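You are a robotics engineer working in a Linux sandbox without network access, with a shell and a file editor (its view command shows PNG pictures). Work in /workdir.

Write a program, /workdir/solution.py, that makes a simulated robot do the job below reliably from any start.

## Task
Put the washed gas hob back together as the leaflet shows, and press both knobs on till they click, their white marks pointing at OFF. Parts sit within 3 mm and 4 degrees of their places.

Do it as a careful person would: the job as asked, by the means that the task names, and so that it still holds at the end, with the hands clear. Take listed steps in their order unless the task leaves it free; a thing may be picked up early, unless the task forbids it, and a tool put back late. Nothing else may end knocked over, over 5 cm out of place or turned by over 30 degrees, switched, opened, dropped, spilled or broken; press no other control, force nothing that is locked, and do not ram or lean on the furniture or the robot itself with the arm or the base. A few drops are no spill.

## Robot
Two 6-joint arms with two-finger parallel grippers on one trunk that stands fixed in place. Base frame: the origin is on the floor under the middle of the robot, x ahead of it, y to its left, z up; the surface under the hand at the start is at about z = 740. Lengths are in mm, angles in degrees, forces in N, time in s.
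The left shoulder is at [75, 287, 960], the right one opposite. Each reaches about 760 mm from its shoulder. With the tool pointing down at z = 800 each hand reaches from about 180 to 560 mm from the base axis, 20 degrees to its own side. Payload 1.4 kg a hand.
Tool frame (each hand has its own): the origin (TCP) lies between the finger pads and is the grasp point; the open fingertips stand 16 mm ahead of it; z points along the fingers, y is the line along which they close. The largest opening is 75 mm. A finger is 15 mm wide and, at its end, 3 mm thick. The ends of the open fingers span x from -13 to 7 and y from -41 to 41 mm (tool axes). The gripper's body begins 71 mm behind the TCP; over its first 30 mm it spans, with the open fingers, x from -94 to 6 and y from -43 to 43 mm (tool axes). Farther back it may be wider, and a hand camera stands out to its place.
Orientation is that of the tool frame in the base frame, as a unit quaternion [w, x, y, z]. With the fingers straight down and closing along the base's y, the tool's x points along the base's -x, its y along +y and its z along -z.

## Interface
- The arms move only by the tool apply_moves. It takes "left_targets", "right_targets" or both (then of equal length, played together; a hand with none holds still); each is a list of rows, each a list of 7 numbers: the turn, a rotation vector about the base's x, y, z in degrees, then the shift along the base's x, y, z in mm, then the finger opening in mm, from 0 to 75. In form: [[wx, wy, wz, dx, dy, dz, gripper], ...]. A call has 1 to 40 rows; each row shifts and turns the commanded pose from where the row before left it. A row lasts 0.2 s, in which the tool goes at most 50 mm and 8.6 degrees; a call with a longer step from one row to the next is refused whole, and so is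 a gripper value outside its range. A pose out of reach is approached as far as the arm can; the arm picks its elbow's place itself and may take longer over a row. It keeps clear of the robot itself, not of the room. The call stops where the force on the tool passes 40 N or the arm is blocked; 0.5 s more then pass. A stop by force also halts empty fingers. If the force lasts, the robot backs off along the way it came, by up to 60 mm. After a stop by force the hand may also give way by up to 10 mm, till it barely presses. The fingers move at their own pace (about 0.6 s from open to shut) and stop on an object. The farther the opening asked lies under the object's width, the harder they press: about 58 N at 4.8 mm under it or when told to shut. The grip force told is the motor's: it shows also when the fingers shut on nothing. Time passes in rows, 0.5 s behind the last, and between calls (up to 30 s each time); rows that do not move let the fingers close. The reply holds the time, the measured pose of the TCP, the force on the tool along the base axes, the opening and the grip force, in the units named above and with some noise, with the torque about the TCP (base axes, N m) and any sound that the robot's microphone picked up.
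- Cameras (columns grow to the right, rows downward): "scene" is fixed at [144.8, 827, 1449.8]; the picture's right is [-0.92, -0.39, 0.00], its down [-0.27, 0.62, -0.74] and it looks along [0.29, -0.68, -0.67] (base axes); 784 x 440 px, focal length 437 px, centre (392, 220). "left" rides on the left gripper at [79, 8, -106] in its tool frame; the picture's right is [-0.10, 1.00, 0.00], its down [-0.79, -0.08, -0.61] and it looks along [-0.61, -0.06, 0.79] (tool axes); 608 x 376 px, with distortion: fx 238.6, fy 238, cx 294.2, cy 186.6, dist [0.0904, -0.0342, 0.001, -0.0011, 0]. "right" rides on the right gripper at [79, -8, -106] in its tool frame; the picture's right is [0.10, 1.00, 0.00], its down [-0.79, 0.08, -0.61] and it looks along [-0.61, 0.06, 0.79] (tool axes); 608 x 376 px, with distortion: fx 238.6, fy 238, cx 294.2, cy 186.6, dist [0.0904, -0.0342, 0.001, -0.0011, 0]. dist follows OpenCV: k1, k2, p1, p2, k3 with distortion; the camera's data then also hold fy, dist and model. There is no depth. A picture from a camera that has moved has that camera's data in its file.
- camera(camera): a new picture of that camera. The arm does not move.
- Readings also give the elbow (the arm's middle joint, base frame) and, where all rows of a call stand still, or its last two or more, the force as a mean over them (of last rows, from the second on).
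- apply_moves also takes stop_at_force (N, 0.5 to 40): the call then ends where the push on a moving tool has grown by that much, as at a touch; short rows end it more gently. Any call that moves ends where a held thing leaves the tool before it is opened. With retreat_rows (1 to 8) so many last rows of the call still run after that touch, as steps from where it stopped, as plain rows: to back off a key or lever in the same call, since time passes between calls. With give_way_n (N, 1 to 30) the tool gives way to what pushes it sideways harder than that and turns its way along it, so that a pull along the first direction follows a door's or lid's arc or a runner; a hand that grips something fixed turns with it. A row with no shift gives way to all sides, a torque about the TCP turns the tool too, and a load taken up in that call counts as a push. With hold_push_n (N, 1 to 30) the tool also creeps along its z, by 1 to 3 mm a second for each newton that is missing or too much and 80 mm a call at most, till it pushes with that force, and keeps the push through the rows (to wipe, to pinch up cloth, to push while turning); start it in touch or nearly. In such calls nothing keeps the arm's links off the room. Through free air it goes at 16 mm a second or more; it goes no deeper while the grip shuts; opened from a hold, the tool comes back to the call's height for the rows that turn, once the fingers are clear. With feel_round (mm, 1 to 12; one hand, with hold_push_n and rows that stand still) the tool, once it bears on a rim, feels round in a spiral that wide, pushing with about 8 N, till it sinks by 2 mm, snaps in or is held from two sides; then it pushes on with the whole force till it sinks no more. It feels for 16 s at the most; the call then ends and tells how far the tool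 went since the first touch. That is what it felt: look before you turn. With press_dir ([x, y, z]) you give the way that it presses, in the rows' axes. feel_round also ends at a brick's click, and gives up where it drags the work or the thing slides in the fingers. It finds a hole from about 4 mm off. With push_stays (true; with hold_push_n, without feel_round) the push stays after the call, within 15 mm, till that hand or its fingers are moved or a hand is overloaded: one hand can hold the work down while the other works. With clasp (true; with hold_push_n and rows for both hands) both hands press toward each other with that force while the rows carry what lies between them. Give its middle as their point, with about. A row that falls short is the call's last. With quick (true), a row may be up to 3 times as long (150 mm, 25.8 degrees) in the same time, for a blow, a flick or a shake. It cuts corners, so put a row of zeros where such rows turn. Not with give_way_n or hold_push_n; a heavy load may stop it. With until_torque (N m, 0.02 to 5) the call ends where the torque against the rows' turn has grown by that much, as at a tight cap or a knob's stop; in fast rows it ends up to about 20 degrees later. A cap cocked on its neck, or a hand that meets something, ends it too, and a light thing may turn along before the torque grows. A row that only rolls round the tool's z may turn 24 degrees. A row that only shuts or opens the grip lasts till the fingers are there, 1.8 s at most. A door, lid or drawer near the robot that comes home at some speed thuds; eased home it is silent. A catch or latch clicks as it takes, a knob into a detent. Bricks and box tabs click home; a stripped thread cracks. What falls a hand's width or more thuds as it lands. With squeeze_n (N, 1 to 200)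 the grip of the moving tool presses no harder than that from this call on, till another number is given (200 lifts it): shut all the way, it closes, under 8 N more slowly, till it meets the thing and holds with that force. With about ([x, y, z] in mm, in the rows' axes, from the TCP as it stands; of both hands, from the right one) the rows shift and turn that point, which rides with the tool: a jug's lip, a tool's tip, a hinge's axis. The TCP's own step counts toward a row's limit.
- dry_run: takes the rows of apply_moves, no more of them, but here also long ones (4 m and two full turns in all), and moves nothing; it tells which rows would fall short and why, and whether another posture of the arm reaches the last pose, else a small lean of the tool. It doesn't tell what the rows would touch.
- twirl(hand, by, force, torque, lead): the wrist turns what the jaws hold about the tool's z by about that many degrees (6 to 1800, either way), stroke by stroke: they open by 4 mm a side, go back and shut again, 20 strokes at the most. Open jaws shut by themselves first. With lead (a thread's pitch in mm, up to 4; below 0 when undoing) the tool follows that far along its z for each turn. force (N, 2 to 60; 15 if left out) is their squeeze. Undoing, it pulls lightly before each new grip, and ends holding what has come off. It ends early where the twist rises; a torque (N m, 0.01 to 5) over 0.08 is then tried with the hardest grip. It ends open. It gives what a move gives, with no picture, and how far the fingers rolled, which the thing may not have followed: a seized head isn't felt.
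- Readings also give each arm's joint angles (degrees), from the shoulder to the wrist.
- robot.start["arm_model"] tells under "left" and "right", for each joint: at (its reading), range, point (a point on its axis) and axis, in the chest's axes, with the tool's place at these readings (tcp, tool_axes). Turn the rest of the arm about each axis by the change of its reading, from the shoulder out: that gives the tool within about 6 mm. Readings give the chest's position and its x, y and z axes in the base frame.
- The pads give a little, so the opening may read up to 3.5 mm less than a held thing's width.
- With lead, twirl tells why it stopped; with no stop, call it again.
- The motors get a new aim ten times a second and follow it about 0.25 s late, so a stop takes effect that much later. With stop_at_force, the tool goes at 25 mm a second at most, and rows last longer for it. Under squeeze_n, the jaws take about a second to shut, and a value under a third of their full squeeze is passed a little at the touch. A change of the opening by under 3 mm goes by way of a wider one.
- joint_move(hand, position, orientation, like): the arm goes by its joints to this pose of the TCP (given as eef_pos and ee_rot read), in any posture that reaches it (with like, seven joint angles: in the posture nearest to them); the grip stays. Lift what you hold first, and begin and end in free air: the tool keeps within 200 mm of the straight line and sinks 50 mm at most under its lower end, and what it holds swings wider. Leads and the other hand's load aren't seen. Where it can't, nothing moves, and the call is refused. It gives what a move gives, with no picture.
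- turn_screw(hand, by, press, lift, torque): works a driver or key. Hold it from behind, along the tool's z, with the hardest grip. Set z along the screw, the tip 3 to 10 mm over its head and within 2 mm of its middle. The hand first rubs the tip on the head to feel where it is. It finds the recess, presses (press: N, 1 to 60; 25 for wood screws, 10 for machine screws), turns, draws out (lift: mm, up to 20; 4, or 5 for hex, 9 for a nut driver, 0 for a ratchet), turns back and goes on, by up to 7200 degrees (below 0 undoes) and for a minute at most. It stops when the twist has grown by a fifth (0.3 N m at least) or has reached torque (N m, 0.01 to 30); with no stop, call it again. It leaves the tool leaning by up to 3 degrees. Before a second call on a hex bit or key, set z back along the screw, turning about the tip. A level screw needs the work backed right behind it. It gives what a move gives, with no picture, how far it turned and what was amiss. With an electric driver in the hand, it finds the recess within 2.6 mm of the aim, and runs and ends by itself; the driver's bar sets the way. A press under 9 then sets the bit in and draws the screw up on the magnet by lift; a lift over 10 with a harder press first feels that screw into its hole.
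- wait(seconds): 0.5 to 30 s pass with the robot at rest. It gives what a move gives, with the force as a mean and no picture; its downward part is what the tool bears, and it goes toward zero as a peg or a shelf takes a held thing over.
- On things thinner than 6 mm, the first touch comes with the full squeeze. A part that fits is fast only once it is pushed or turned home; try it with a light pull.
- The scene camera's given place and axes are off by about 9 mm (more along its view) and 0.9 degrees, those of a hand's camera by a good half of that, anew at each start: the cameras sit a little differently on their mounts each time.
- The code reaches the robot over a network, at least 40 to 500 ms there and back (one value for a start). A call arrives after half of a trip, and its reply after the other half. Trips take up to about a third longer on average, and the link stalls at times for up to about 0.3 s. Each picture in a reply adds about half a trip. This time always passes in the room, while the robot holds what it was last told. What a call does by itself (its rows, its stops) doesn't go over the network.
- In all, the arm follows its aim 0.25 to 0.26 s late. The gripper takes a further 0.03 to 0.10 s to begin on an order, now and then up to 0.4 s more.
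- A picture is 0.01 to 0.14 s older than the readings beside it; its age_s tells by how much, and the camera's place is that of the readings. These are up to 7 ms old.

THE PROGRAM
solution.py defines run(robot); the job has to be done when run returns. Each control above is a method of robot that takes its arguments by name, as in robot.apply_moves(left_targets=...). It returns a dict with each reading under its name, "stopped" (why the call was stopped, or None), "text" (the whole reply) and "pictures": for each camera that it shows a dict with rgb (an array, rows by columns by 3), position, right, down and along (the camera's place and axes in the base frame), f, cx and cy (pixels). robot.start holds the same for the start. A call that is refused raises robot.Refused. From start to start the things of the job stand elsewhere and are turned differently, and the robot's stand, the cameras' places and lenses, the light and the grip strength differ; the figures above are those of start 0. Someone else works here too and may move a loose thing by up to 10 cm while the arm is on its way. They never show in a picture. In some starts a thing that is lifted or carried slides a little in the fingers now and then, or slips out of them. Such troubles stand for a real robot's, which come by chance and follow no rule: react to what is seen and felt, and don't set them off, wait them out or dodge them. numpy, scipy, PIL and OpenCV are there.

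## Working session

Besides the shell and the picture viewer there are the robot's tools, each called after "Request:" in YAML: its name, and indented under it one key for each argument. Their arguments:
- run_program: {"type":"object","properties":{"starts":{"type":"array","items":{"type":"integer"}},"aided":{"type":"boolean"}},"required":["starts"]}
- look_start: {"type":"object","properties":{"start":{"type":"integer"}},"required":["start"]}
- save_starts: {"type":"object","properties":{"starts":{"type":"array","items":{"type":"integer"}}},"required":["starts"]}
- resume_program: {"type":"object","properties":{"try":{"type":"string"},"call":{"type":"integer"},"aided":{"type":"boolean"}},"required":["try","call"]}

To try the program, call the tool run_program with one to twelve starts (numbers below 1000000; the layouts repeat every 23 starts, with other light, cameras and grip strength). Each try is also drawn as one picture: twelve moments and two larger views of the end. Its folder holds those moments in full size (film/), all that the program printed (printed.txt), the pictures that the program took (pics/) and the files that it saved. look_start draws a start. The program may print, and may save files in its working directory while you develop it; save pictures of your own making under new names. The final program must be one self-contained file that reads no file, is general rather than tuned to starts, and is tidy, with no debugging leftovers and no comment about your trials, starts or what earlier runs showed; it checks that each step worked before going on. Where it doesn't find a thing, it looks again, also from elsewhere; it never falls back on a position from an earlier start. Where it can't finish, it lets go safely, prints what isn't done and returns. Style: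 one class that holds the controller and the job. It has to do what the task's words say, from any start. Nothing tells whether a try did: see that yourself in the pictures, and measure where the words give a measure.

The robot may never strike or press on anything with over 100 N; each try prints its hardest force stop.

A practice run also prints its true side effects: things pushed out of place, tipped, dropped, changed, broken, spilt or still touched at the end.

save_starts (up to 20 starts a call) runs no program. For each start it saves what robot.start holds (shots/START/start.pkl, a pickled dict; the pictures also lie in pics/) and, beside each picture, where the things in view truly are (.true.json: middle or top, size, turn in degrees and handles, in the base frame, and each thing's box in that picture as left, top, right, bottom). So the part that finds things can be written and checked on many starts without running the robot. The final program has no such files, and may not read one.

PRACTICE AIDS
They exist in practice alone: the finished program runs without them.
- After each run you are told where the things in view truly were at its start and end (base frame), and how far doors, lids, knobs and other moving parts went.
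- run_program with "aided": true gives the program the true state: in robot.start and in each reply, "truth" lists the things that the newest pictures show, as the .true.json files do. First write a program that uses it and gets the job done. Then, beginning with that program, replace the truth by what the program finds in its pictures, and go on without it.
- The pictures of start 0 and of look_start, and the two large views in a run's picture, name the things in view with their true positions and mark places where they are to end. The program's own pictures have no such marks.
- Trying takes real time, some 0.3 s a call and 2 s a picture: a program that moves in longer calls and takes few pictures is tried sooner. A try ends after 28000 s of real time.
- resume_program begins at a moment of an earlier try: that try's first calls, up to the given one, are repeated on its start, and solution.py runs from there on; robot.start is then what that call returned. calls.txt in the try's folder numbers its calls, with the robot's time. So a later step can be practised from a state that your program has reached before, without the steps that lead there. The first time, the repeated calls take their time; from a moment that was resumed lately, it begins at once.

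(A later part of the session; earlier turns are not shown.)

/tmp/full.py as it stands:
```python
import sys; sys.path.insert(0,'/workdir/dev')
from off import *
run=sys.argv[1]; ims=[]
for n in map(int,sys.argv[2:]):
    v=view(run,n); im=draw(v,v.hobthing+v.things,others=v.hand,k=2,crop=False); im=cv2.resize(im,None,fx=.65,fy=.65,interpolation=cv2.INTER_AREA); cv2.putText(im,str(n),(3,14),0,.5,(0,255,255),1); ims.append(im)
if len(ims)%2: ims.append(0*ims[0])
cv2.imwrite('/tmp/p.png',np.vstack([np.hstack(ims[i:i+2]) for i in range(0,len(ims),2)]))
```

View /workdir/runs/029_start12/film.png

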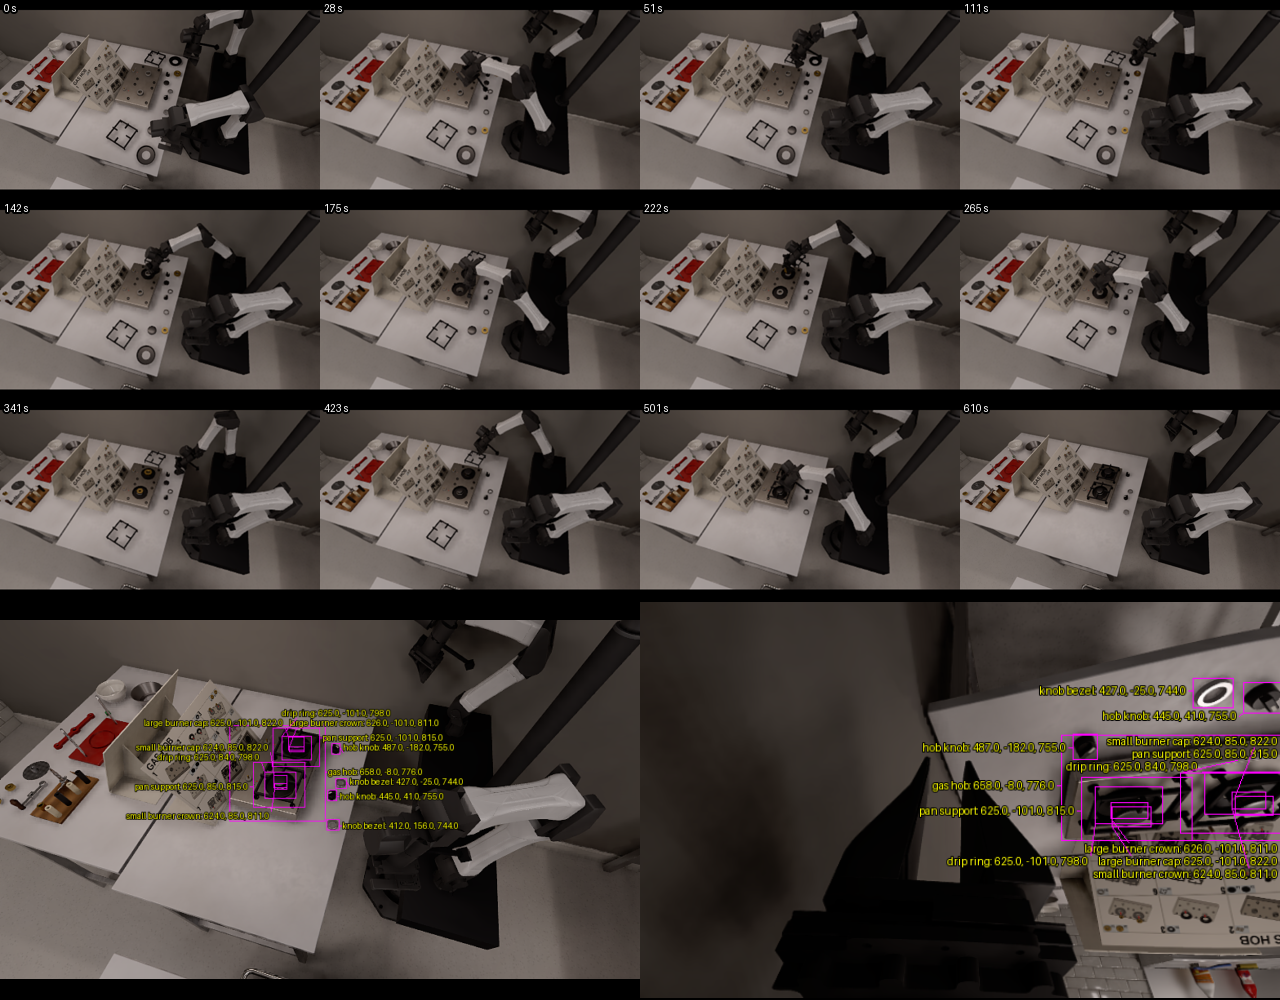

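Request:
run_program:
  starts: [23,24,26,28,30,31,36,40,41,44,48,63]
  aided: true

```text
start 23: the program ran to its end; ended at 692 s after 331 calls; force stops 0; side effects: none; picture: runs/030_start23/film.png
truly, at the start (base frame, mm): gas hob middle [491.0, 98.0, 776.0], turned -89.0 degrees; drip ring middle [371.0, 455.0, 748.0], turned -127.0 degrees; large burner crown middle [322.0, -153.0, 749.0], turned -89.0 degrees; large burner cap middle [318.0, 145.0, 748.0], turned -85.0 degrees; pan support middle [560.0, 410.0, 765.0], turned -84.0 degrees; knob bezel middle [396.0, 337.0, 744.0], turned -94.0 degrees; drip ring middle [317.0, -355.0, 748.0], turned -88.0 degrees; small burner crown middle [298.0, 319.0, 749.0], turned -93.0 degrees; small burner cap middle [306.0, -29.0, 748.0], turned -57.0 degrees; pan support middle [491.0, -197.0, 765.0], turned 102.0 degrees; knob bezel middle [266.0, 42.0, 744.0], turned 105.0 degrees; hob knob middle [245.0, 154.0, 755.0], turned -159.0 degrees; hob knob middle [344.0, -244.0, 755.0], turned -16.0 degrees
truly, at the end (base frame, mm): gas hob middle [491.0, 98.0, 776.0], turned -89.0 degrees; drip ring middle [524.0, 190.0, 798.0], turned -157.0 degrees; large burner crown middle [523.0, 191.0, 811.0], turned -48.0 degrees; large burner cap middle [523.0, 191.0, 822.0], turned -95.0 degrees; pan support middle [524.0, 190.0, 815.0], turned -89.0 degrees; knob bezel middle [401.0, 190.0, 794.0], turned -153.0 degrees; drip ring middle [527.0, 6.0, 798.0], turned -3.0 degrees; small burner crown middle [526.0, 5.0, 811.0], turned -51.0 degrees; small burner cap middle [525.0, 5.0, 822.0], turned -27.0 degrees; pan support middle [526.0, 6.0, 815.0], turned 91.0 degrees; knob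 bezel middle [404.0, 3.0, 794.0], turned 145.0 degrees; hob knob middle [402.0, 190.0, 814.0], turned -90.0 degrees; hob knob middle [404.0, 4.0, 814.0], turned -89.0 degrees
The hob is put together.

start 24: the program ran to its end; ended at 1043 s after 535 calls; force stops 0; side effects: none; picture: runs/030_start24/film.png
truly, at the start (base frame, mm): gas hob middle [615.0, -40.0, 776.0], turned -90.0 degrees; drip ring middle [502.0, 332.0, 748.0], turned 124.0 degrees; large burner crown middle [454.0, -301.0, 749.0], turned -87.0 degrees; large burner cap middle [415.0, 124.0, 748.0], turned -103.0 degrees; pan support middle [682.0, 289.0, 765.0], turned -86.0 degrees; knob bezel middle [452.0, 44.0, 744.0], turned -98.0 degrees; drip ring middle [532.0, -424.0, 748.0], turned -154.0 degrees; small burner crown middle [471.0, 207.0, 749.0], turned -41.0 degrees; small burner cap middle [405.0, -175.0, 748.0], turned -85.0 degrees; pan support middle [755.0, -386.0, 765.0], turned 138.0 degrees; knob bezel middle [443.0, -111.0, 744.0], turned -106.0 degrees; hob knob middle [441.0, -29.0, 755.0], turned 88.0 degrees; hob knob middle [556.0, -313.0, 755.0], turned 22.0 degrees
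truly, at the end (base frame, mm): gas hob middle [615.0, -40.0, 776.0], turned -90.0 degrees; drip ring middle [650.0, 53.0, 798.0], turned 115.0 degrees; large burner crown middle [649.0, 53.0, 811.0], turned -37.0 degrees; large burner cap middle [649.0, 53.0, 822.0], turned -83.0 degrees; pan support middle [649.0, 53.0, 815.0], turned -90.0 degrees; knob bezel middle [528.0, 53.0, 794.0], turned -129.0 degrees; drip ring middle [649.0, -132.0, 798.0], turned -105.0 degrees; small burner crown middle [649.0, -133.0, 811.0], turned -61.0 degrees; small burner cap middle [649.0, -133.0, 822.0], turned -85.0 degrees; pan support middle [650.0, -133.0, 815.0], turned -180.0 degrees; knob bezel middle [528.0, -133.0, 794.0], turned -95.0 degrees; hob knob middle [527.0, 53.0, 814.0], turned -89.0 degrees; hob knob middle [527.0, -133.0, 814.0], turned -90.0 degrees
Trying again: the right arm was stopped: right hand out of reach, approached as far as the arm can
Trying again: the right hand is held up on its way
Trying again: the right hand is held up on its way
Trying again: the right hand is held up on its way
Trying again: the right arm was stopped: right hand out of reach, approached as far as the arm can
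The hob is put together.

start 26: the program ran to its end; ended at 1022 s after 530 calls; force stops 0; side effects: none; picture: runs/030_start26/film.png
truly, at the start (base frame, mm): gas hob middle [492.0, 12.0, 776.0], turned -95.0 degrees; drip ring middle [441.0, 365.0, 748.0], turned -48.0 degrees; large burner crown middle [267.0, -249.0, 749.0], turned -94.0 degrees; large burner cap middle [275.0, 190.0, 748.0], turned -79.0 degrees; pan support middle [632.0, 351.0, 765.0], turned 159.0 degrees; knob bezel middle [291.0, 15.0, 744.0], turned -83.0 degrees; drip ring middle [301.0, -388.0, 748.0], turned 165.0 degrees; small burner crown middle [303.0, 304.0, 749.0], turned 151.0 degrees; small burner cap middle [264.0, -162.0, 748.0], turned -105.0 degrees; pan support middle [502.0, -358.0, 765.0], turned -121.0 degrees; knob bezel middle [303.0, -51.0, 744.0], turned -105.0 degrees; hob knob middle [280.0, 89.0, 755.0], turned 78.0 degrees; hob knob middle [342.0, -278.0, 755.0], turned -45.0 degrees; potato middle [480.0, 790.0, 937.0], turned 90.0 degrees
truly, at the end (base frame, mm): gas hob middle [492.0, 12.0, 776.0], turned -95.0 degrees; drip ring middle [535.0, 102.0, 798.0], turned -82.0 degrees; large burner crown middle [533.0, 102.0, 811.0], turned -40.0 degrees; large burner cap middle [533.0, 103.0, 822.0], turned -5.0 degrees; pan support middle [534.0, 103.0, 815.0], turned 175.0 degrees; knob bezel middle [413.0, 112.0, 794.0], turned -58.0 degrees; drip ring middle [518.0, -83.0, 798.0], turned 134.0 degrees; small burner crown middle [556.0, -70.0, 822.0], turned 147.0 degrees; small burner cap middle [560.0, -68.0, 812.0], turned 54.0 degrees; pan support middle [517.0, -84.0, 817.0], turned -95.0 degrees; knob bezel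 middle [396.0, -73.0, 794.0], turned -120.0 degrees; hob knob middle [412.0, 113.0, 814.0], turned -94.0 degrees; hob knob middle [396.0, -73.0, 814.0], turned -95.0 degrees
Trying again: the pan support does not go down into its place
Trying again: the pan support does not go down into its place
Trying again: the knob bezel is not where it was
Trying again: the knob bezel is not where it was
Trying again: the knob bezel is not where it was
The hob is put together.

start 28: the program ran to its end; ended at 724 s after 368 calls; force stops 0; side effects: none; picture: runs/030_start28/film.png
truly, at the start (base frame, mm): gas hob middle [593.0, 79.0, 776.0], turned -90.0 degrees; drip ring middle [383.0, 423.0, 748.0], turned -48.0 degrees; large burner crown middle [512.0, -177.0, 749.0], turned -162.0 degrees; large burner cap middle [411.0, 250.0, 748.0], turned 169.0 degrees; pan support middle [685.0, 441.0, 765.0], turned 147.0 degrees; knob bezel middle [383.0, 169.0, 744.0], turned -68.0 degrees; drip ring middle [389.0, -336.0, 748.0], turned 50.0 degrees; small burner crown middle [510.0, 354.0, 749.0], turned 174.0 degrees; small burner cap middle [378.0, -142.0, 748.0], turned -94.0 degrees; pan support middle [648.0, -272.0, 765.0], turned 172.0 degrees; knob bezel middle [422.0, 17.0, 744.0], turned -68.0 degrees; hob knob middle [371.0, -45.0, 755.0], turned -4.0 degrees; hob knob middle [515.0, -300.0, 755.0], turned 0.0 degrees
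truly, at the end (base frame, mm): gas hob middle [593.0, 79.0, 776.0], turned -90.0 degrees; drip ring middle [629.0, 171.0, 798.0], turned -93.0 degrees; large burner crown middle [627.0, 172.0, 811.0], turned -132.0 degrees; large burner cap middle [628.0, 172.0, 822.0], turned 159.0 degrees; pan support middle [628.0, 173.0, 815.0], turned 180.0 degrees; knob bezel middle [506.0, 172.0, 794.0], turned -47.0 degrees; drip ring middle [628.0, -13.0, 798.0], turned 127.0 degrees; small burner crown middle [627.0, -14.0, 811.0], turned 173.0 degrees; small burner cap middle [627.0, -14.0, 822.0], turned -64.0 degrees; pan support middle [627.0, -14.0, 815.0], turned -180.0 degrees; knob bezel middle [505.0, -15.0, 794.0], turned -88.0 degrees; hob knob middle [505.0, 172.0, 814.0], turned -90.0 degrees; hob knob middle [505.0, -14.0, 814.0], turned -90.0 degrees
Trying again: the small burner crown is not where it was
The hob is put together.

start 30: the program ran to its end; ended at 744 s after 357 calls; force stops 0; side effects: none; picture: runs/030_start30/film.png
truly, at the start (base frame, mm): gas hob middle [451.0, -33.0, 776.0], turned -92.0 degrees; drip ring middle [291.0, 373.0, 748.0], turned 109.0 degrees; large burner crown middle [239.0, -131.0, 749.0], turned -7.0 degrees; large burner cap middle [205.0, 179.0, 748.0], turned 93.0 degrees; pan support middle [536.0, 303.0, 765.0], turned 111.0 degrees; knob bezel middle [252.0, -44.0, 744.0], turned 93.0 degrees; drip ring middle [302.0, -469.0, 748.0], turned -124.0 degrees; small burner crown middle [307.0, 245.0, 749.0], turned 110.0 degrees; small burner cap middle [206.0, -244.0, 748.0], turned -6.0 degrees; pan support middle [587.0, -381.0, 765.0], turned -70.0 degrees; knob bezel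 middle [272.0, 106.0, 744.0], turned 65.0 degrees; hob knob middle [201.0, 48.0, 755.0], turned -32.0 degrees; hob knob middle [384.0, -275.0, 755.0], turned -109.0 degrees; potato middle [430.0, 740.0, 937.0], turned 90.0 degrees
truly, at the end (base frame, mm): gas hob middle [451.0, -33.0, 776.0], turned -92.0 degrees; drip ring middle [487.0, 59.0, 798.0], turned 36.0 degrees; large burner crown middle [487.0, 59.0, 811.0], turned 52.0 degrees; large burner cap middle [487.0, 58.0, 822.0], turned -9.0 degrees; pan support middle [487.0, 59.0, 815.0], turned 88.0 degrees; knob bezel middle [359.0, -123.0, 794.0], turned 32.0 degrees; drip ring middle [483.0, -126.0, 798.0], turned -65.0 degrees; small burner crown middle [483.0, -127.0, 811.0], turned 60.0 degrees; small burner cap middle [483.0, -127.0, 822.0], turned 103.0 degrees; pan support middle [481.0, -127.0, 815.0], turned -92.0 degrees; knob bezel middle [365.0, 62.0, 794.0], turned 113.0 degrees; hob knob middle [365.0, 63.0, 814.0], turned -91.0 degrees; hob knob middle [360.0, -123.0, 814.0], turned -92.0 degrees; potato middle [430.0, 740.0, 937.0], turned 90.0 degrees
The hob is put together.

start 31: the program ran to its end; ended at 793 s after 370 calls; force stops 0; side effects: none; picture: runs/030_start31/film.png
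truly, at the start (base frame, mm): gas hob middle [621.0, -15.0, 776.0], turned -90.0 degrees; drip ring middle [484.0, 339.0, 748.0], turned -165.0 degrees; large burner crown middle [430.0, -268.0, 749.0], turned -96.0 degrees; large burner cap middle [402.0, 188.0, 748.0], turned 7.0 degrees; pan support middle [659.0, 299.0, 765.0], turned -108.0 degrees; knob bezel middle [442.0, 89.0, 744.0], turned 140.0 degrees; drip ring middle [492.0, -433.0, 748.0], turned -106.0 degrees; small burner crown middle [502.0, 224.0, 749.0], turned 45.0 degrees; small burner cap middle [444.0, -186.0, 748.0], turned -61.0 degrees; pan support middle [676.0, -326.0, 765.0], turned 101.0 degrees; knob bezel middle [417.0, -103.0, 744.0], turned 169.0 degrees; hob knob middle [433.0, 11.0, 755.0], turned 160.0 degrees; hob knob middle [527.0, -304.0, 755.0], turned 165.0 degrees
truly, at the end (base frame, mm): gas hob middle [621.0, -15.0, 776.0], turned -90.0 degrees; drip ring middle [656.0, 78.0, 798.0], turned 175.0 degrees; large burner crown middle [656.0, 79.0, 811.0], turned -57.0 degrees; large burner cap middle [657.0, 79.0, 822.0], turned 37.0 degrees; pan support middle [654.0, 79.0, 815.0], turned -90.0 degrees; knob bezel middle [534.0, 78.0, 794.0], turned 129.0 degrees; drip ring middle [655.0, -107.0, 798.0], turned -43.0 degrees; small burner crown middle [655.0, -107.0, 811.0], turned 45.0 degrees; small burner cap middle [656.0, -107.0, 822.0], turned -62.0 degrees; pan support middle [655.0, -107.0, 815.0], turned 90.0 degrees; knob bezel middle [534.0, -108.0, 794.0], turned 158.0 degrees; hob knob middle [533.0, 79.0, 814.0], turned -92.0 degrees; hob knob middle [533.0, -107.0, 814.0], turned -90.0 degrees
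The hob is put together.

start 36: the program ran to its end; ended at 731 s after 340 calls; force stops 0; side effects: none; picture: runs/030_start36/film.png
truly, at the start (base frame, mm): gas hob middle [586.0, -69.0, 776.0], turned -87.0 degrees; drip ring middle [410.0, 304.0, 748.0], turned 2.0 degrees; large burner crown middle [385.0, -414.0, 749.0], turned 179.0 degrees; large burner cap middle [372.0, 90.0, 748.0], turned -80.0 degrees; pan support middle [598.0, 247.0, 765.0], turned -106.0 degrees; knob bezel middle [404.0, -33.0, 744.0], turned -98.0 degrees; drip ring middle [367.0, -529.0, 748.0], turned -79.0 degrees; small burner crown middle [434.0, 176.0, 749.0], turned 128.0 degrees; small burner cap middle [405.0, -210.0, 748.0], turned -31.0 degrees; pan support middle [701.0, -441.0, 765.0], turned -160.0 degrees; knob bezel middle [322.0, -50.0, 744.0], turned -140.0 degrees; hob knob middle [492.0, -326.0, 755.0], turned -150.0 degrees; hob knob middle [397.0, -296.0, 755.0], turned -133.0 degrees; potato middle [580.0, 690.0, 937.0], turned 90.0 degrees
truly, at the end (base frame, mm): gas hob middle [586.0, -69.0, 776.0], turned -87.0 degrees; drip ring middle [616.0, 25.0, 798.0], turned -57.0 degrees; large burner crown middle [615.0, 25.0, 811.0], turned -91.0 degrees; large burner cap middle [616.0, 25.0, 822.0], turned -56.0 degrees; pan support middle [615.0, 26.0, 815.0], turned -87.0 degrees; knob bezel middle [493.0, 19.0, 794.0], turned -95.0 degrees; drip ring middle [624.0, -161.0, 798.0], turned -12.0 degrees; small burner crown middle [625.0, -160.0, 811.0], turned 112.0 degrees; small burner cap middle [625.0, -160.0, 822.0], turned -38.0 degrees; pan support middle [625.0, -161.0, 815.0], turned -177.0 degrees; knob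 bezel middle [503.0, -167.0, 794.0], turned -177.0 degrees; hob knob middle [503.0, -167.0, 814.0], turned -87.0 degrees; hob knob middle [493.0, 19.0, 814.0], turned -88.0 degrees
The hob is put together.

start 40: the program ran to its end; ended at 1044 s after 392 calls; force stops 0; side effects: none; picture: runs/030_start40/film.png
truly, at the start (base frame, mm): gas hob middle [418.0, 102.0, 776.0], turned -84.0 degrees; drip ring middle [282.0, 421.0, 748.0], turned -98.0 degrees; large burner crown middle [227.0, -213.0, 749.0], turned -91.0 degrees; large burner cap middle [203.0, 219.0, 748.0], turned 8.0 degrees; pan support middle [479.0, 424.0, 765.0], turned 54.0 degrees; knob bezel middle [232.0, 148.0, 744.0], turned -90.0 degrees; drip ring middle [221.0, -347.0, 748.0], turned 159.0 degrees; small burner crown middle [212.0, 315.0, 749.0], turned 89.0 degrees; small burner cap middle [312.0, -217.0, 748.0], turned -81.0 degrees; pan support middle [545.0, -281.0, 765.0], turned 100.0 degrees; knob bezel middle [222.0, 90.0, 744.0], turned -1.0 degrees; hob knob middle [219.0, 18.0, 755.0], turned -73.0 degrees; hob knob middle [381.0, -262.0, 755.0], turned -137.0 degrees; leaflet middle [683.0, 48.0, 873.0], turned -92.0 degrees
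truly, at the end (base frame, mm): gas hob middle [418.0, 102.0, 776.0], turned -84.0 degrees; drip ring middle [443.0, 198.0, 798.0], turned -173.0 degrees; large burner crown middle [441.0, 198.0, 811.0], turned 46.0 degrees; large burner cap middle [441.0, 197.0, 822.0], turned 44.0 degrees; pan support middle [443.0, 198.0, 815.0], turned 6.0 degrees; knob bezel middle [320.0, 186.0, 794.0], turned -144.0 degrees; drip ring middle [461.0, 14.0, 798.0], turned -90.0 degrees; small burner crown middle [461.0, 12.0, 811.0], turned 114.0 degrees; small burner cap middle [461.0, 13.0, 822.0], turned -75.0 degrees; pan support middle [461.0, 13.0, 815.0], turned 96.0 degrees; knob bezel middle [222.0, 90.0, 744.0], turned -1.0 degrees; hob knob middle [219.0, 18.0, 755.0], turned -73.0 degrees; hob knob middle [381.0, -262.0, 755.0], turned -137.0 degrees
Trying again: the knob bezel is not where it was
Trying again: the knob bezel is not where it was
Trying again: the right arm was stopped: right hand out of reach, approached as far as the arm can
Trying again: the knob bezel is not where it was
Trying again: the knob bezel is not where it was
Trying again: the knob bezel is not where it was
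Trying again: the knob bezel is not where it was
Trying again: the knob bezel is not where it was
Trying again: the knob bezel is not where it was
Trying again: the knob bezel is not where it was
Not in place: knob bezel, hob knob, hob knob

start 41: the program ran to its end; ended at 930 s after 370 calls; force stops 0; side effects: none; picture: runs/030_start41/film.png
truly, at the start (base frame, mm): gas hob middle [573.0, 0.0, 776.0], turned -84.0 degrees; drip ring middle [441.0, 419.0, 748.0], turned 17.0 degrees; large burner crown middle [376.0, -257.0, 749.0], turned 132.0 degrees; large burner cap middle [373.0, 202.0, 748.0], turned 92.0 degrees; pan support middle [669.0, 365.0, 765.0], turned 122.0 degrees; knob bezel middle [365.0, 84.0, 744.0], turned -101.0 degrees; drip ring middle [499.0, -409.0, 748.0], turned 147.0 degrees; small burner crown middle [502.0, 307.0, 749.0], turned 176.0 degrees; small burner cap middle [358.0, -152.0, 748.0], turned -77.0 degrees; pan support middle [761.0, -345.0, 765.0], turned 62.0 degrees; knob bezel middle [363.0, -85.0, 744.0], turned -94.0 degrees; hob knob middle [384.0, 4.0, 755.0], turned -47.0 degrees; hob knob middle [552.0, -285.0, 755.0], turned -81.0 degrees
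truly, at the end (base frame, mm): gas hob middle [573.0, 0.0, 776.0], turned -84.0 degrees; drip ring middle [598.0, 95.0, 798.0], turned -27.0 degrees; large burner crown middle [597.0, 96.0, 811.0], turned 170.0 degrees; large burner cap middle [597.0, 96.0, 822.0], turned 98.0 degrees; pan support middle [597.0, 95.0, 815.0], turned 96.0 degrees; knob bezel middle [476.0, 83.0, 794.0], turned -74.0 degrees; drip ring middle [617.0, -88.0, 798.0], turned -166.0 degrees; small burner crown middle [616.0, -88.0, 811.0], turned 123.0 degrees; small burner cap middle [616.0, -88.0, 822.0], turned -111.0 degrees; pan support middle [616.0, -90.0, 815.0], turned 96.0 degrees; knob bezel middle [494.0, -101.0, 794.0], turned -117.0 degrees; hob knob middle [476.0, 83.0, 814.0], turned -84.0 degrees; hob knob middle [495.0, -102.0, 814.0], turned -85.0 degrees
The hob is put together.

start 44: the program ran to its end; ended at 870 s after 415 calls; force stops 0; side effects: none; picture: runs/030_start44/film.png
truly, at the start (base frame, mm): gas hob middle [658.0, 2.0, 776.0], turned -89.0 degrees; drip ring middle [432.0, 414.0, 748.0], turned -73.0 degrees; large burner crown middle [424.0, -235.0, 749.0], turned -92.0 degrees; large burner cap middle [449.0, 202.0, 748.0], turned -81.0 degrees; pan support middle [641.0, 328.0, 765.0], turned 61.0 degrees; knob bezel middle [430.0, 67.0, 744.0], turned -129.0 degrees; drip ring middle [541.0, -367.0, 748.0], turned -82.0 degrees; small burner crown middle [463.0, 293.0, 749.0], turned 97.0 degrees; small burner cap middle [489.0, -122.0, 748.0], turned -96.0 degrees; pan support middle [718.0, -318.0, 765.0], turned -21.0 degrees; knob bezel middle [402.0, -58.0, 744.0], turned 108.0 degrees; hob knob middle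 [467.0, -30.0, 755.0], turned -96.0 degrees; hob knob middle [579.0, -261.0, 755.0], turned -135.0 degrees
truly, at the end (base frame, mm): gas hob middle [658.0, 2.0, 776.0], turned -89.0 degrees; drip ring middle [691.0, 96.0, 798.0], turned -127.0 degrees; large burner crown middle [691.0, 96.0, 811.0], turned -49.0 degrees; large burner cap middle [691.0, 95.0, 822.0], turned -87.0 degrees; pan support middle [690.0, 97.0, 815.0], turned 91.0 degrees; knob bezel middle [569.0, 93.0, 794.0], turned -117.0 degrees; drip ring middle [694.0, -89.0, 798.0], turned -43.0 degrees; small burner crown middle [694.0, -90.0, 811.0], turned 60.0 degrees; small burner cap middle [694.0, -90.0, 822.0], turned -96.0 degrees; pan support middle [694.0, -90.0, 815.0], turned 1.0 degrees; knob bezel middle [572.0, -91.0, 794.0], turned 129.0 degrees; hob knob middle [568.0, 94.0, 814.0], turned -89.0 degrees; hob knob middle [572.0, -92.0, 814.0], turned -90.0 degrees
Trying again: the knob bezel is not where it was
The hob is put together.

start 48: the program ran to its end; ended at 802 s after 396 calls; force stops 0; side effects: none; picture: runs/030_start48/film.png
truly, at the start (base frame, mm): gas hob middle [580.0, -61.0, 776.0], turned -89.0 degrees; drip ring middle [429.0, 377.0, 748.0], turned -168.0 degrees; large burner crown middle [335.0, -291.0, 749.0], turned -42.0 degrees; large burner cap middle [429.0, 237.0, 748.0], turned 15.0 degrees; pan support middle [697.0, 281.0, 765.0], turned 169.0 degrees; knob bezel middle [386.0, -195.0, 744.0], turned 145.0 degrees; drip ring middle [417.0, -448.0, 748.0], turned -77.0 degrees; small burner crown middle [368.0, 85.0, 749.0], turned 146.0 degrees; small burner cap middle [450.0, -299.0, 748.0], turned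 -94.0 degrees; pan support middle [689.0, -358.0, 765.0], turned -100.0 degrees; knob bezel middle [369.0, -119.0, 744.0], turned -27.0 degrees; hob knob middle [414.0, -18.0, 755.0], turned -155.0 degrees; hob knob middle [558.0, -449.0, 755.0], turned 67.0 degrees; colander middle [280.0, 780.0, 953.0], turned 110.0 degrees; pot of basil middle [40.0, 720.0, 1000.0], turned 90.0 degrees; potato middle [580.0, 740.0, 937.0], turned 90.0 degrees
truly, at the end (base frame, mm): gas hob middle [580.0, -61.0, 776.0], turned -89.0 degrees; drip ring middle [612.0, 32.0, 798.0], turned 171.0 degrees; large burner crown middle [612.0, 32.0, 811.0], turned -11.0 degrees; large burner cap middle [613.0, 32.0, 822.0], turned 30.0 degrees; pan support middle [612.0, 32.0, 815.0], turned -179.0 degrees; knob bezel middle [493.0, -156.0, 794.0], turned 127.0 degrees; drip ring middle [616.0, -154.0, 798.0], turned -25.0 degrees; small burner crown middle [616.0, -154.0, 811.0], turned 118.0 degrees; small burner cap middle [616.0, -154.0, 822.0], turned -123.0 degrees; pan support middle [616.0, -154.0, 815.0], turned -89.0 degrees; knob bezel middle [490.0, 30.0, 794.0], turned 4.0 degrees; hob knob middle [490.0, 30.0, 814.0], turned -89.0 degrees; hob knob middle [493.0, -156.0, 814.0], turned -89.0 degrees; pot of basil middle [40.0, 720.0, 1000.0], turned 90.0 degrees; colander middle [280.0, 780.0, 953.0], turned 110.0 degrees
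Trying again: the large burner cap is not where it was
The hob is put together.

start 63: the program ran to its end; ended at 930 s after 366 calls; force stops 0; side effects: none; picture: runs/030_start63/film.png
truly, at the start (base frame, mm): gas hob middle [418.0, 102.0, 776.0], turned -84.0 degrees; drip ring middle [282.0, 421.0, 748.0], turned -98.0 degrees; large burner crown middle [227.0, -213.0, 749.0], turned -91.0 degrees; large burner cap middle [203.0, 219.0, 748.0], turned 8.0 degrees; pan support middle [479.0, 424.0, 765.0], turned 54.0 degrees; knob bezel middle [232.0, 148.0, 744.0], turned -90.0 degrees; drip ring middle [221.0, -347.0, 748.0], turned 159.0 degrees; small burner crown middle [212.0, 315.0, 749.0], turned 89.0 degrees; small burner cap middle [312.0, -217.0, 748.0], turned -81.0 degrees; pan support middle [545.0, -281.0, 765.0], turned 100.0 degrees; knob bezel middle [222.0, 90.0, 744.0], turned -1.0 degrees; hob knob middle [219.0, 18.0, 755.0], turned -73.0 degrees; hob knob middle [381.0, -262.0, 755.0], turned -137.0 degrees; leaflet middle [683.0, 48.0, 873.0], turned -92.0 degrees
truly, at the end (base frame, mm): gas hob middle [418.0, 102.0, 776.0], turned -84.0 degrees; drip ring middle [442.0, 197.0, 798.0], turned -163.0 degrees; large burner crown middle [442.0, 197.0, 811.0], turned 35.0 degrees; large burner cap middle [442.0, 197.0, 822.0], turned 45.0 degrees; pan support middle [443.0, 198.0, 815.0], turned 6.0 degrees; knob bezel middle [321.0, 186.0, 794.0], turned -134.0 degrees; drip ring middle [461.0, 12.0, 798.0], turned -83.0 degrees; small burner crown middle [461.0, 12.0, 811.0], turned 114.0 degrees; small burner cap middle [461.0, 12.0, 822.0], turned -75.0 degrees; pan support middle [462.0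, 13.0, 815.0], turned 96.0 degrees; knob bezel middle [222.0, 90.0, 744.0], turned -1.0 degrees; hob knob middle [219.0, 18.0, 755.0], turned -73.0 degrees; hob knob middle [381.0, -262.0, 755.0], turned -137.0 degrees
Trying again: the knob bezel is not where it was
Trying again: the knob bezel is not where it was
Trying again: the knob bezel is not where it was
Trying again: the knob bezel is not where it was
Trying again: the knob bezel is not where it was
Trying again: the knob bezel is not where it was
Trying again: the knob bezel is not where it was
Trying again: the knob bezel is not where it was
Trying again: the knob bezel is not where it was
Trying again: the right arm was stopped: right hand out of reach, approached as far as the arm can
Trying again: the knob bezel is not where it was
Not in place: knob bezel, hob knob, hob knob
```

```bash
cd /workdir; grep -E "PLAN|TROUBLE|SEATED|SEARCH|RECOVER|REPLY|INSTALL" runs/030_start26/log.txt | grep -v "joints allow" | cut -c1-150 | sed -n 8,50p
```

```text
76 191 PLAN large burner crown left grip (0, 0, 0) tilt 34 az -80 -> -26 cost 2.0 final [524.8  97.2 802. ] 0.4s
108 251 SEATED large burner crown True [0.3 -0.2 0.7 | -0.2 0.1 0.0]
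108 251 INSTALL small burner crown 0 real 401 cpu 61
108 251 PLAN small burner crown right grip (0, 0, 0) tilt 45 az 60 -> 24 cost 3.8 final [506.6 -87.9 802. ] 0.5s
137 308 SEATED small burner crown True [0.5 -0.1 0.7 | 0.4 -0.1 -0.0]
137 308 INSTALL large burner cap 0 real 439 cpu 63
137 308 PLAN large burner cap left grip (0, 0, 0) tilt 20 az -90 -> -16 cost 3.0 final [524.8  97.2 814. ] 0.3s
160 354 SEATED large burner cap True [0.4 0.3 -0.3 | 0.2 0.1 -0.0]
160 354 INSTALL small burner cap 0 real 475 cpu 67
160 354 PLAN small burner cap right grip (0, 0, 0) tilt 11 az 60 -> 14 cost 1.9 final [506.6 -87.9 814. ] 1.3s
179 394 SEATED small burner cap True [0.4 0.8 -0.1 | 0.3 -1.0 0.0]
179 394 INSTALL pan support 0 real 510 cpu 70
179 394 PLAN pan support left grip (-47, 0, 0) tilt 20 az -21 -> -6 cost 1.0 final [524.8  97.2 791. ] 0.1s
212 454 SEATED pan support True [0.0 0.8 -0.3 | -0.0 0.0 0.1]
212 454 INSTALL pan support 1 real 562 cpu 76
212 454 PLAN pan support right grip (-47, 0, 0) tilt 11 az -32 -> -6 cost 0.5 final [506.6 -87.9 791. ] 0.1s
276 554 TROUBLE the pan support does not go down into its place
276 554 RECOVER left None 19.9
276 554 RECOVER right pan support 6.6
286 572 PLAN pan support right grip (-47, 0, 0) tilt 34 az -31 -> -6 cost 1.9 final [506.6 -87.9 791. ] 0.1s
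357 679 TROUBLE the pan support does not go down into its place
357 679 RECOVER left None 19.9
357 679 RECOVER right pan support 6.6
367 698 PLAN pan support right grip (-47, 0, 0) tilt 3 az -32 -> -6 cost 4.5 final [506.6 -87.9 791. ] 0.0s
397 745 SEATED pan support True [0.5 -1.0 1.4 | 0.6 -0.9 -0.2]
397 745 INSTALL knob bezel 0 real 894 cpu 117
397 745 PLAN knob bezel left grip (0, 0, 0) tilt 11 az -50 -> -6 cost 0.6 final [403.4 109.1 791. ] 0.4s
405 766 TROUBLE the knob bezel is not where it was
405 766 RECOVER left None 62.0
407 770 RECOVER right None 19.9
407 770 SEARCH knob bezel [281.1  11.7 740.7]
409 772 PLAN knob bezel left grip (0, 0, 0) tilt 11 az -90 -> -6 cost 0.9 final [403.4 109.1 791. ] 0.5s
411 778 TROUBLE the knob bezel is not where it was
411 778 RECOVER left None 62.0
413 782 RECOVER right None 19.9
413 782 SEARCH knob bezel [281.5  11.5 740.1]
415 786 PLAN knob bezel right grip (0, 0, 0) tilt 27 az 60 -> 24 cost 1.3 final [403.4 109.1 791. ] 0.4s
421 804 TROUBLE the knob bezel is not where it was
421 804 RECOVER left None 74.9
421 804 RECOVER right None 61.6
423 808 SEARCH knob bezel [280.6  12.8 740.5]
426 820 PLAN knob bezel left grip (0, 0, 0) tilt 34 az -60 -> -36 cost 1.6 final [403.4 109.1 791. ] 0.4s
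448 854 SEATED knob bezel True [0.4 -0.0 0.2 | 0.4 -0.1 -0.0]
```

```bash
cd /workdir; W=125 dev/lg 030_start26 212 250 "trim"; W=125 dev/lg 030_start26 160 179 "trim|drive|look"
```

```text
212 look 84 left hob 0.90 244 innov [-0.1 0.1 0.2 | 0 -0.1 -0.0]
212 examine pan support q 0.91 share 0.91 n 270 [0 0.8 -0.3 | 0 0 0.1]
212 examine pan support q 0.91 share 0.91 n 268 [0 0.8 -0.3 | 0 0 0.1]
212 SEATED pan support True [0 0.8 -0.3 | 0 0 0.1]
212 INSTALL pan support 1 real 562 cpu 76
212 PLAN pan support right grip (-47, 0, 0) tilt 11 az -32 -> -6 cost 0.5 final [506.6 -87.9 791.] 0.1s
213 cross left [220. 384.1 1020.] err [3. 2.8 1.9]
214 cross right [445.9 -336.1 835.6] err [3.1 -1.5 4.3]
215 look 85 right hob 0.37 18 innov [-0.8 0.5 -0.7 | -0.1 0 0.0]
215 examine pan support q 1.00 share 1.00 n 450 [0.4 1.0 -0.2 | 0 -0.1 0.3]
216 drive [-3.4 0.3 -23.6] err [2.4 1.3 0.1] bias [-0. -0.1 0.3 -0.3 -0. -0.1]
217 drive [-2.6 1. -27.6] err [1.4 -0.9 0.4] bias [-0. -0.1 0.3 -0.1 -0. -0.1]
218 look 86 right hob 0.06 1 innov [0 0 0 | 0 0 0.0]
218 examine pan support q 1.00 share 1.00 n 321 [-0.1 -1.2 -0.4 | 0 0 -0.2]
219 fingers 0 6.6 moved [-0.7 -0.5 -0.6]
220 drive [-0. 0.6 24.9] err [-9.4 0.2 -9.4] bias [-0. -0.3 -0.2 -0. -0. -0.1]
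221 look 87 right hob 0.48 12 innov [0 0 0 | 0 0 0.0]
221 load q 0.98 0.00 [-0.5 -0.2 0.3 | 0.1 0.1 -0.1] 
221 PUT pan support True
222 cross right [458.2 -83.2 871.5] err [-3.7 -3.2 -4.9]
223 look 88 right hob 0.74 232 innov [0.5 0.2 0.6 | -0.1 0.1 -0.1]
223 load q 0.85 0.00 [-0.5 0 0.3 | 0.2 0.2 0.0] off [-4.8 -4.0 24.8 | -0.5 1.3 -0.2]
224 drive [6.1 3.2 -11.9] err [-1.3 0.7 -1.8] bias [0. -0.3 -0.2 -0.1 -0. -0.1]
225 look 89 right hob 0.79 211 innov [-0.6 -1.9 0.8 | 0 0.1 0.2]
225 load q 0.77 0.77 [-0.5 0 0.2 | 0.2 0.2 0.0] off [1.8 -0.6 11.8 | 0.6 -0.3 -0.2]
226 drive [-0.1 1. 0.] err [-2.3 0.1 -0.3] bias [0. -0.3 -0.2 -0.3 -0.1 -0.1]
227 look 90 right hob 0.77 177 innov [-0.2 0.6 -0.6 | 0 0 -0.1]
227 load q 0.75 0.74 [-0.5 0 0.2 | 0.2 0.2 0.0] off [-1.3 1.3 11.5 | 0.9 0.4 -0.1]
228 drive [1.8 0.2 -0.1] err [-1.3 -0.7 -1.4] bias [0. -0.3 -0.2 -0.3 -0.3 -0.1]
229 look 91 right hob 0.73 165 innov [0 0.2 -0.1 | 0 0 -0.0]
229 load q 0.74 0.00 [-0.5 0 0.2 | 0.2 0.2 0.0] off [-0.6 0.9 10.2 | 0.8 0.3 -0.1]
230 drive [1.1 0. 0.] err [-1.2 -0.3 -0.1] bias [0. -0.3 -0.2 -0.4 -0.3 -0.1]
231 look 92 right hob 0.75 171 innov [0.2 0.1 -0.1 | 0 0 -0.0]
231 load q 0.74 0.00 [-0.5 0 0.2 | 0.2 0.2 0.1] off [-0.9 0.4 10.3 | 0.7 0.3 -0.2]
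232 drive [1.7 -0.2 0.] err [-1.5 -0.1 -0.1] bias [0. -0.3 -0.2 -0.5 -0.4 -0.1]
233 look 93 right hob 0.76 175 innov [0 0 -0.1 | 0 0 0.0]
233 load q 0.73 0.00 [-0.6 0 0.2 | 0.2 0.3 0.0] off [-0.6 0.2 10.3 | 0.6 0.2 -0.1]
234 drive [1.3 0.6 0.] err [-0.7 -0.5 -0.1] bias [0. -0.3 -0.2 -0.6 -0.5 -0.1]
235 look 94 right hob 0.75 178 innov [0.2 0.4 -0.1 | 0 0 -0.0]
235 load q 0.75 0.00 [-0.5 0 0.2 | 0.2 0.3 0.0] off [-0.2 0.9 10.3 | 0.7 0.2 -0.1]
236 drive [1. -0. 0.] err [0.7 -0.6 0.2] bias [0. -0.3 -0.2 -0.6 -0.4 -0.1]
237 look 95 right hob 0.77 199 innov [0.2 0 0.2 | 0 0 -0.1]
237 load q 0.75 0.00 [-0.6 0 0.2 | 0.1 0.3 0.0] off [1.8 0.1 10.7 | 0.4 -0.3 -0.1]
238 press [-0.9 -1.3 -15.7] err [1.8 2.8 12.7] bias [0. -0.3 -0.2 -0.6 -0.4 -0.1] F [-2.4 -0.7 2.1]
239 look 96 right hob 0.69 170 innov [-0.3 0.1 -0.8 | 0 -0.1 0.0]
239 load q 0.73 0.00 [-0.5 0 0.2 | 0.1 0.3 0.0] off [2.8 2.1 8.6 | 0.8 -0.3 -0.2]
240 drive [-3.1 -3.2 17.5] err [-3.7 0.2 -8.1] bias [0. -0.4 -0.8 -0.2 -0.5 -0.1]
241 look 97 right hob 0.76 199 innov [0.4 0.1 0.9 | 0.1 0.1 -0.1]
241 load q 0.78 0.00 [-0.6 0 0.2 | 0.2 0.3 0.0] off [-5.0 -2.3 16.2 | -0.2 0.8 0.0]
242 drive [5.3 2.6 -2.8] err [1. -0.3 -0.8] bias [0. -0.4 -0.7 -0.2 -0.5 -0.1]
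243 look 98 right hob 0.77 212 innov [0.1 -0.3 0.1 | 0 0 -0.0]
243 load q 0.80 0.00 [-0.6 0 0.2 | 0.2 0.3 0.0] off [2.4 1.0 13.9 | 0.4 -0.9 -0.0]
244 drive [-1.2 -0. -0.1] err [-1.2 -0.7 -0.2] bias [0. -0.4 -0.7 -0.3 -0.5 -0.1]
245 look 99 right hob 0.77 200 innov [0 0.1 0 | 0 0 -0.0]
245 load q 0.76 0.00 [-0.6 0 0.1 | 0.2 0.3 0.0] off [-0.4 0.1 13.2 | 0.3 -0.3 0.0]
246 drive [1.1 0.7 0.2] err [-0.1 -0.2 0.9] bias [0. -0.4 -0.7 -0.4 -0.5 -0.1]
247 look 100 right hob 0.75 199 innov [0 0.2 0 | 0 0 -0.0]
247 load q 0.79 0.00 [-0.6 0 0.1 | 0.1 0.3 0.0] off [0.7 0.9 14.5 | 0.4 -0.5 0.0]
248 press [-1.9 -1.4 -19.1] err [3.5 2.5 12.7] bias [0. -0.4 -0.7 -0.4 -0.5 -0.1] F [-0.8 -1. 1.7]
249 look 101 right hob 0.74 175 innov [-0.2 0 -0.9 | 0 0 0.0]
249 load q 0.72 0.00 [-0.6 0 0.1 | 0.2 0.3 0.0] off [1.8 2.3 8.7 | 0.4 -0.1 0.0]
250 drive [-4.6 -1.8 17.1] err [-0.8 -2.4 -5.2] bias [0. -0.7 -0.8 -0.4 -0.5 -0.1]
160 examine large burner cap q 0.58 share 0.58 n 23 [0.4 0.3 -0.3 | 0.2 0.1 0.0]
160 examine large burner cap q 0.63 share 0.63 n 27 [0.8 0.6 -0.2 | 0.1 -0.2 -0.0]
160 SEATED large burner cap True [0.4 0.3 -0.3 | 0.2 0.1 -0.0]
160 INSTALL small burner cap 0 real 475 cpu 67
160 PLAN small burner cap right grip (0, 0, 0) tilt 11 az 60 -> 14 cost 1.9 final [506.6 -87.9 814.] 1.3s
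161 cross left [220. 384.1 1020.] err [-0.1 -0.6 2.1]
162 cross right [250.8 -167.8 799.8] err [-1. -1. -0.5]
163 examine small burner cap q 0.79 share 0.79 n 49 [0.1 1.6 0.3 | 0 -0.1 -0.0]
166 examine small burner cap q 0.73 share 0.73 n 45 [-0.1 0 0 | 0.1 -0.1 0.0]
167 fingers 0 43.3 moved [-0.5 -0.4 -0.9]
169 load q 0.94 0.00 [0 0.1 0 | -0.4 0.2 -0.0] 
169 PUT small burner cap True
170 cross right [504.2 -88.6 870.3] err [0.7 -0.2 -1.]
171 load q 0.68 0.72 [0 0.1 0 | -0.5 0.3 0.0] off [1.4 -1.4 30.2 | -0.1 -0.1 -0.2]
173 load q 0.74 0.73 [0 0.1 -0.1 | -0.2 0.3 0.0] off [0.1 1.8 15.3 | 1.4 -0.3 0.1]
174 press [-2.5 -0.8 -21.4] err [2.1 0.1 4.6] bias [-0. -0.2 -0.2 0. -0. -0.1] F [0.5 0.4 3.5]
175 load q 0.00 0.41 [0 0.1 -0.1 | -0.2 0.3 0.0] off [0.3 0.8 -0.4 | 0.5 -0.1 -0.1]
177 fingers 59 59.3 moved [-0.2 -0.2 -0.4]
179 examine small burner cap q 0.41 share 0.41 n 20 [0 0.3 0 | -0.1 0 -0.0]
179 examine small burner cap q 0.55 share 0.55 n 23 [0.4 0.8 -0.1 | 0.3 -1.0 0.0]
179 SEATED small burner cap True [0.4 0.8 -0.1 | 0.3 -1.0 0.0]
179 INSTALL pan support 0 real 510 cpu 70
179 PLAN pan support left grip (-47, 0, 0) tilt 20 az -21 -> -6 cost 1.0 final [524.8 97.2 791.] 0.1s
```

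```bash
cd /workdir; python3 /tmp/full.py 030_start26 69 70 84 88 95 96
```

```text
(no output)
```

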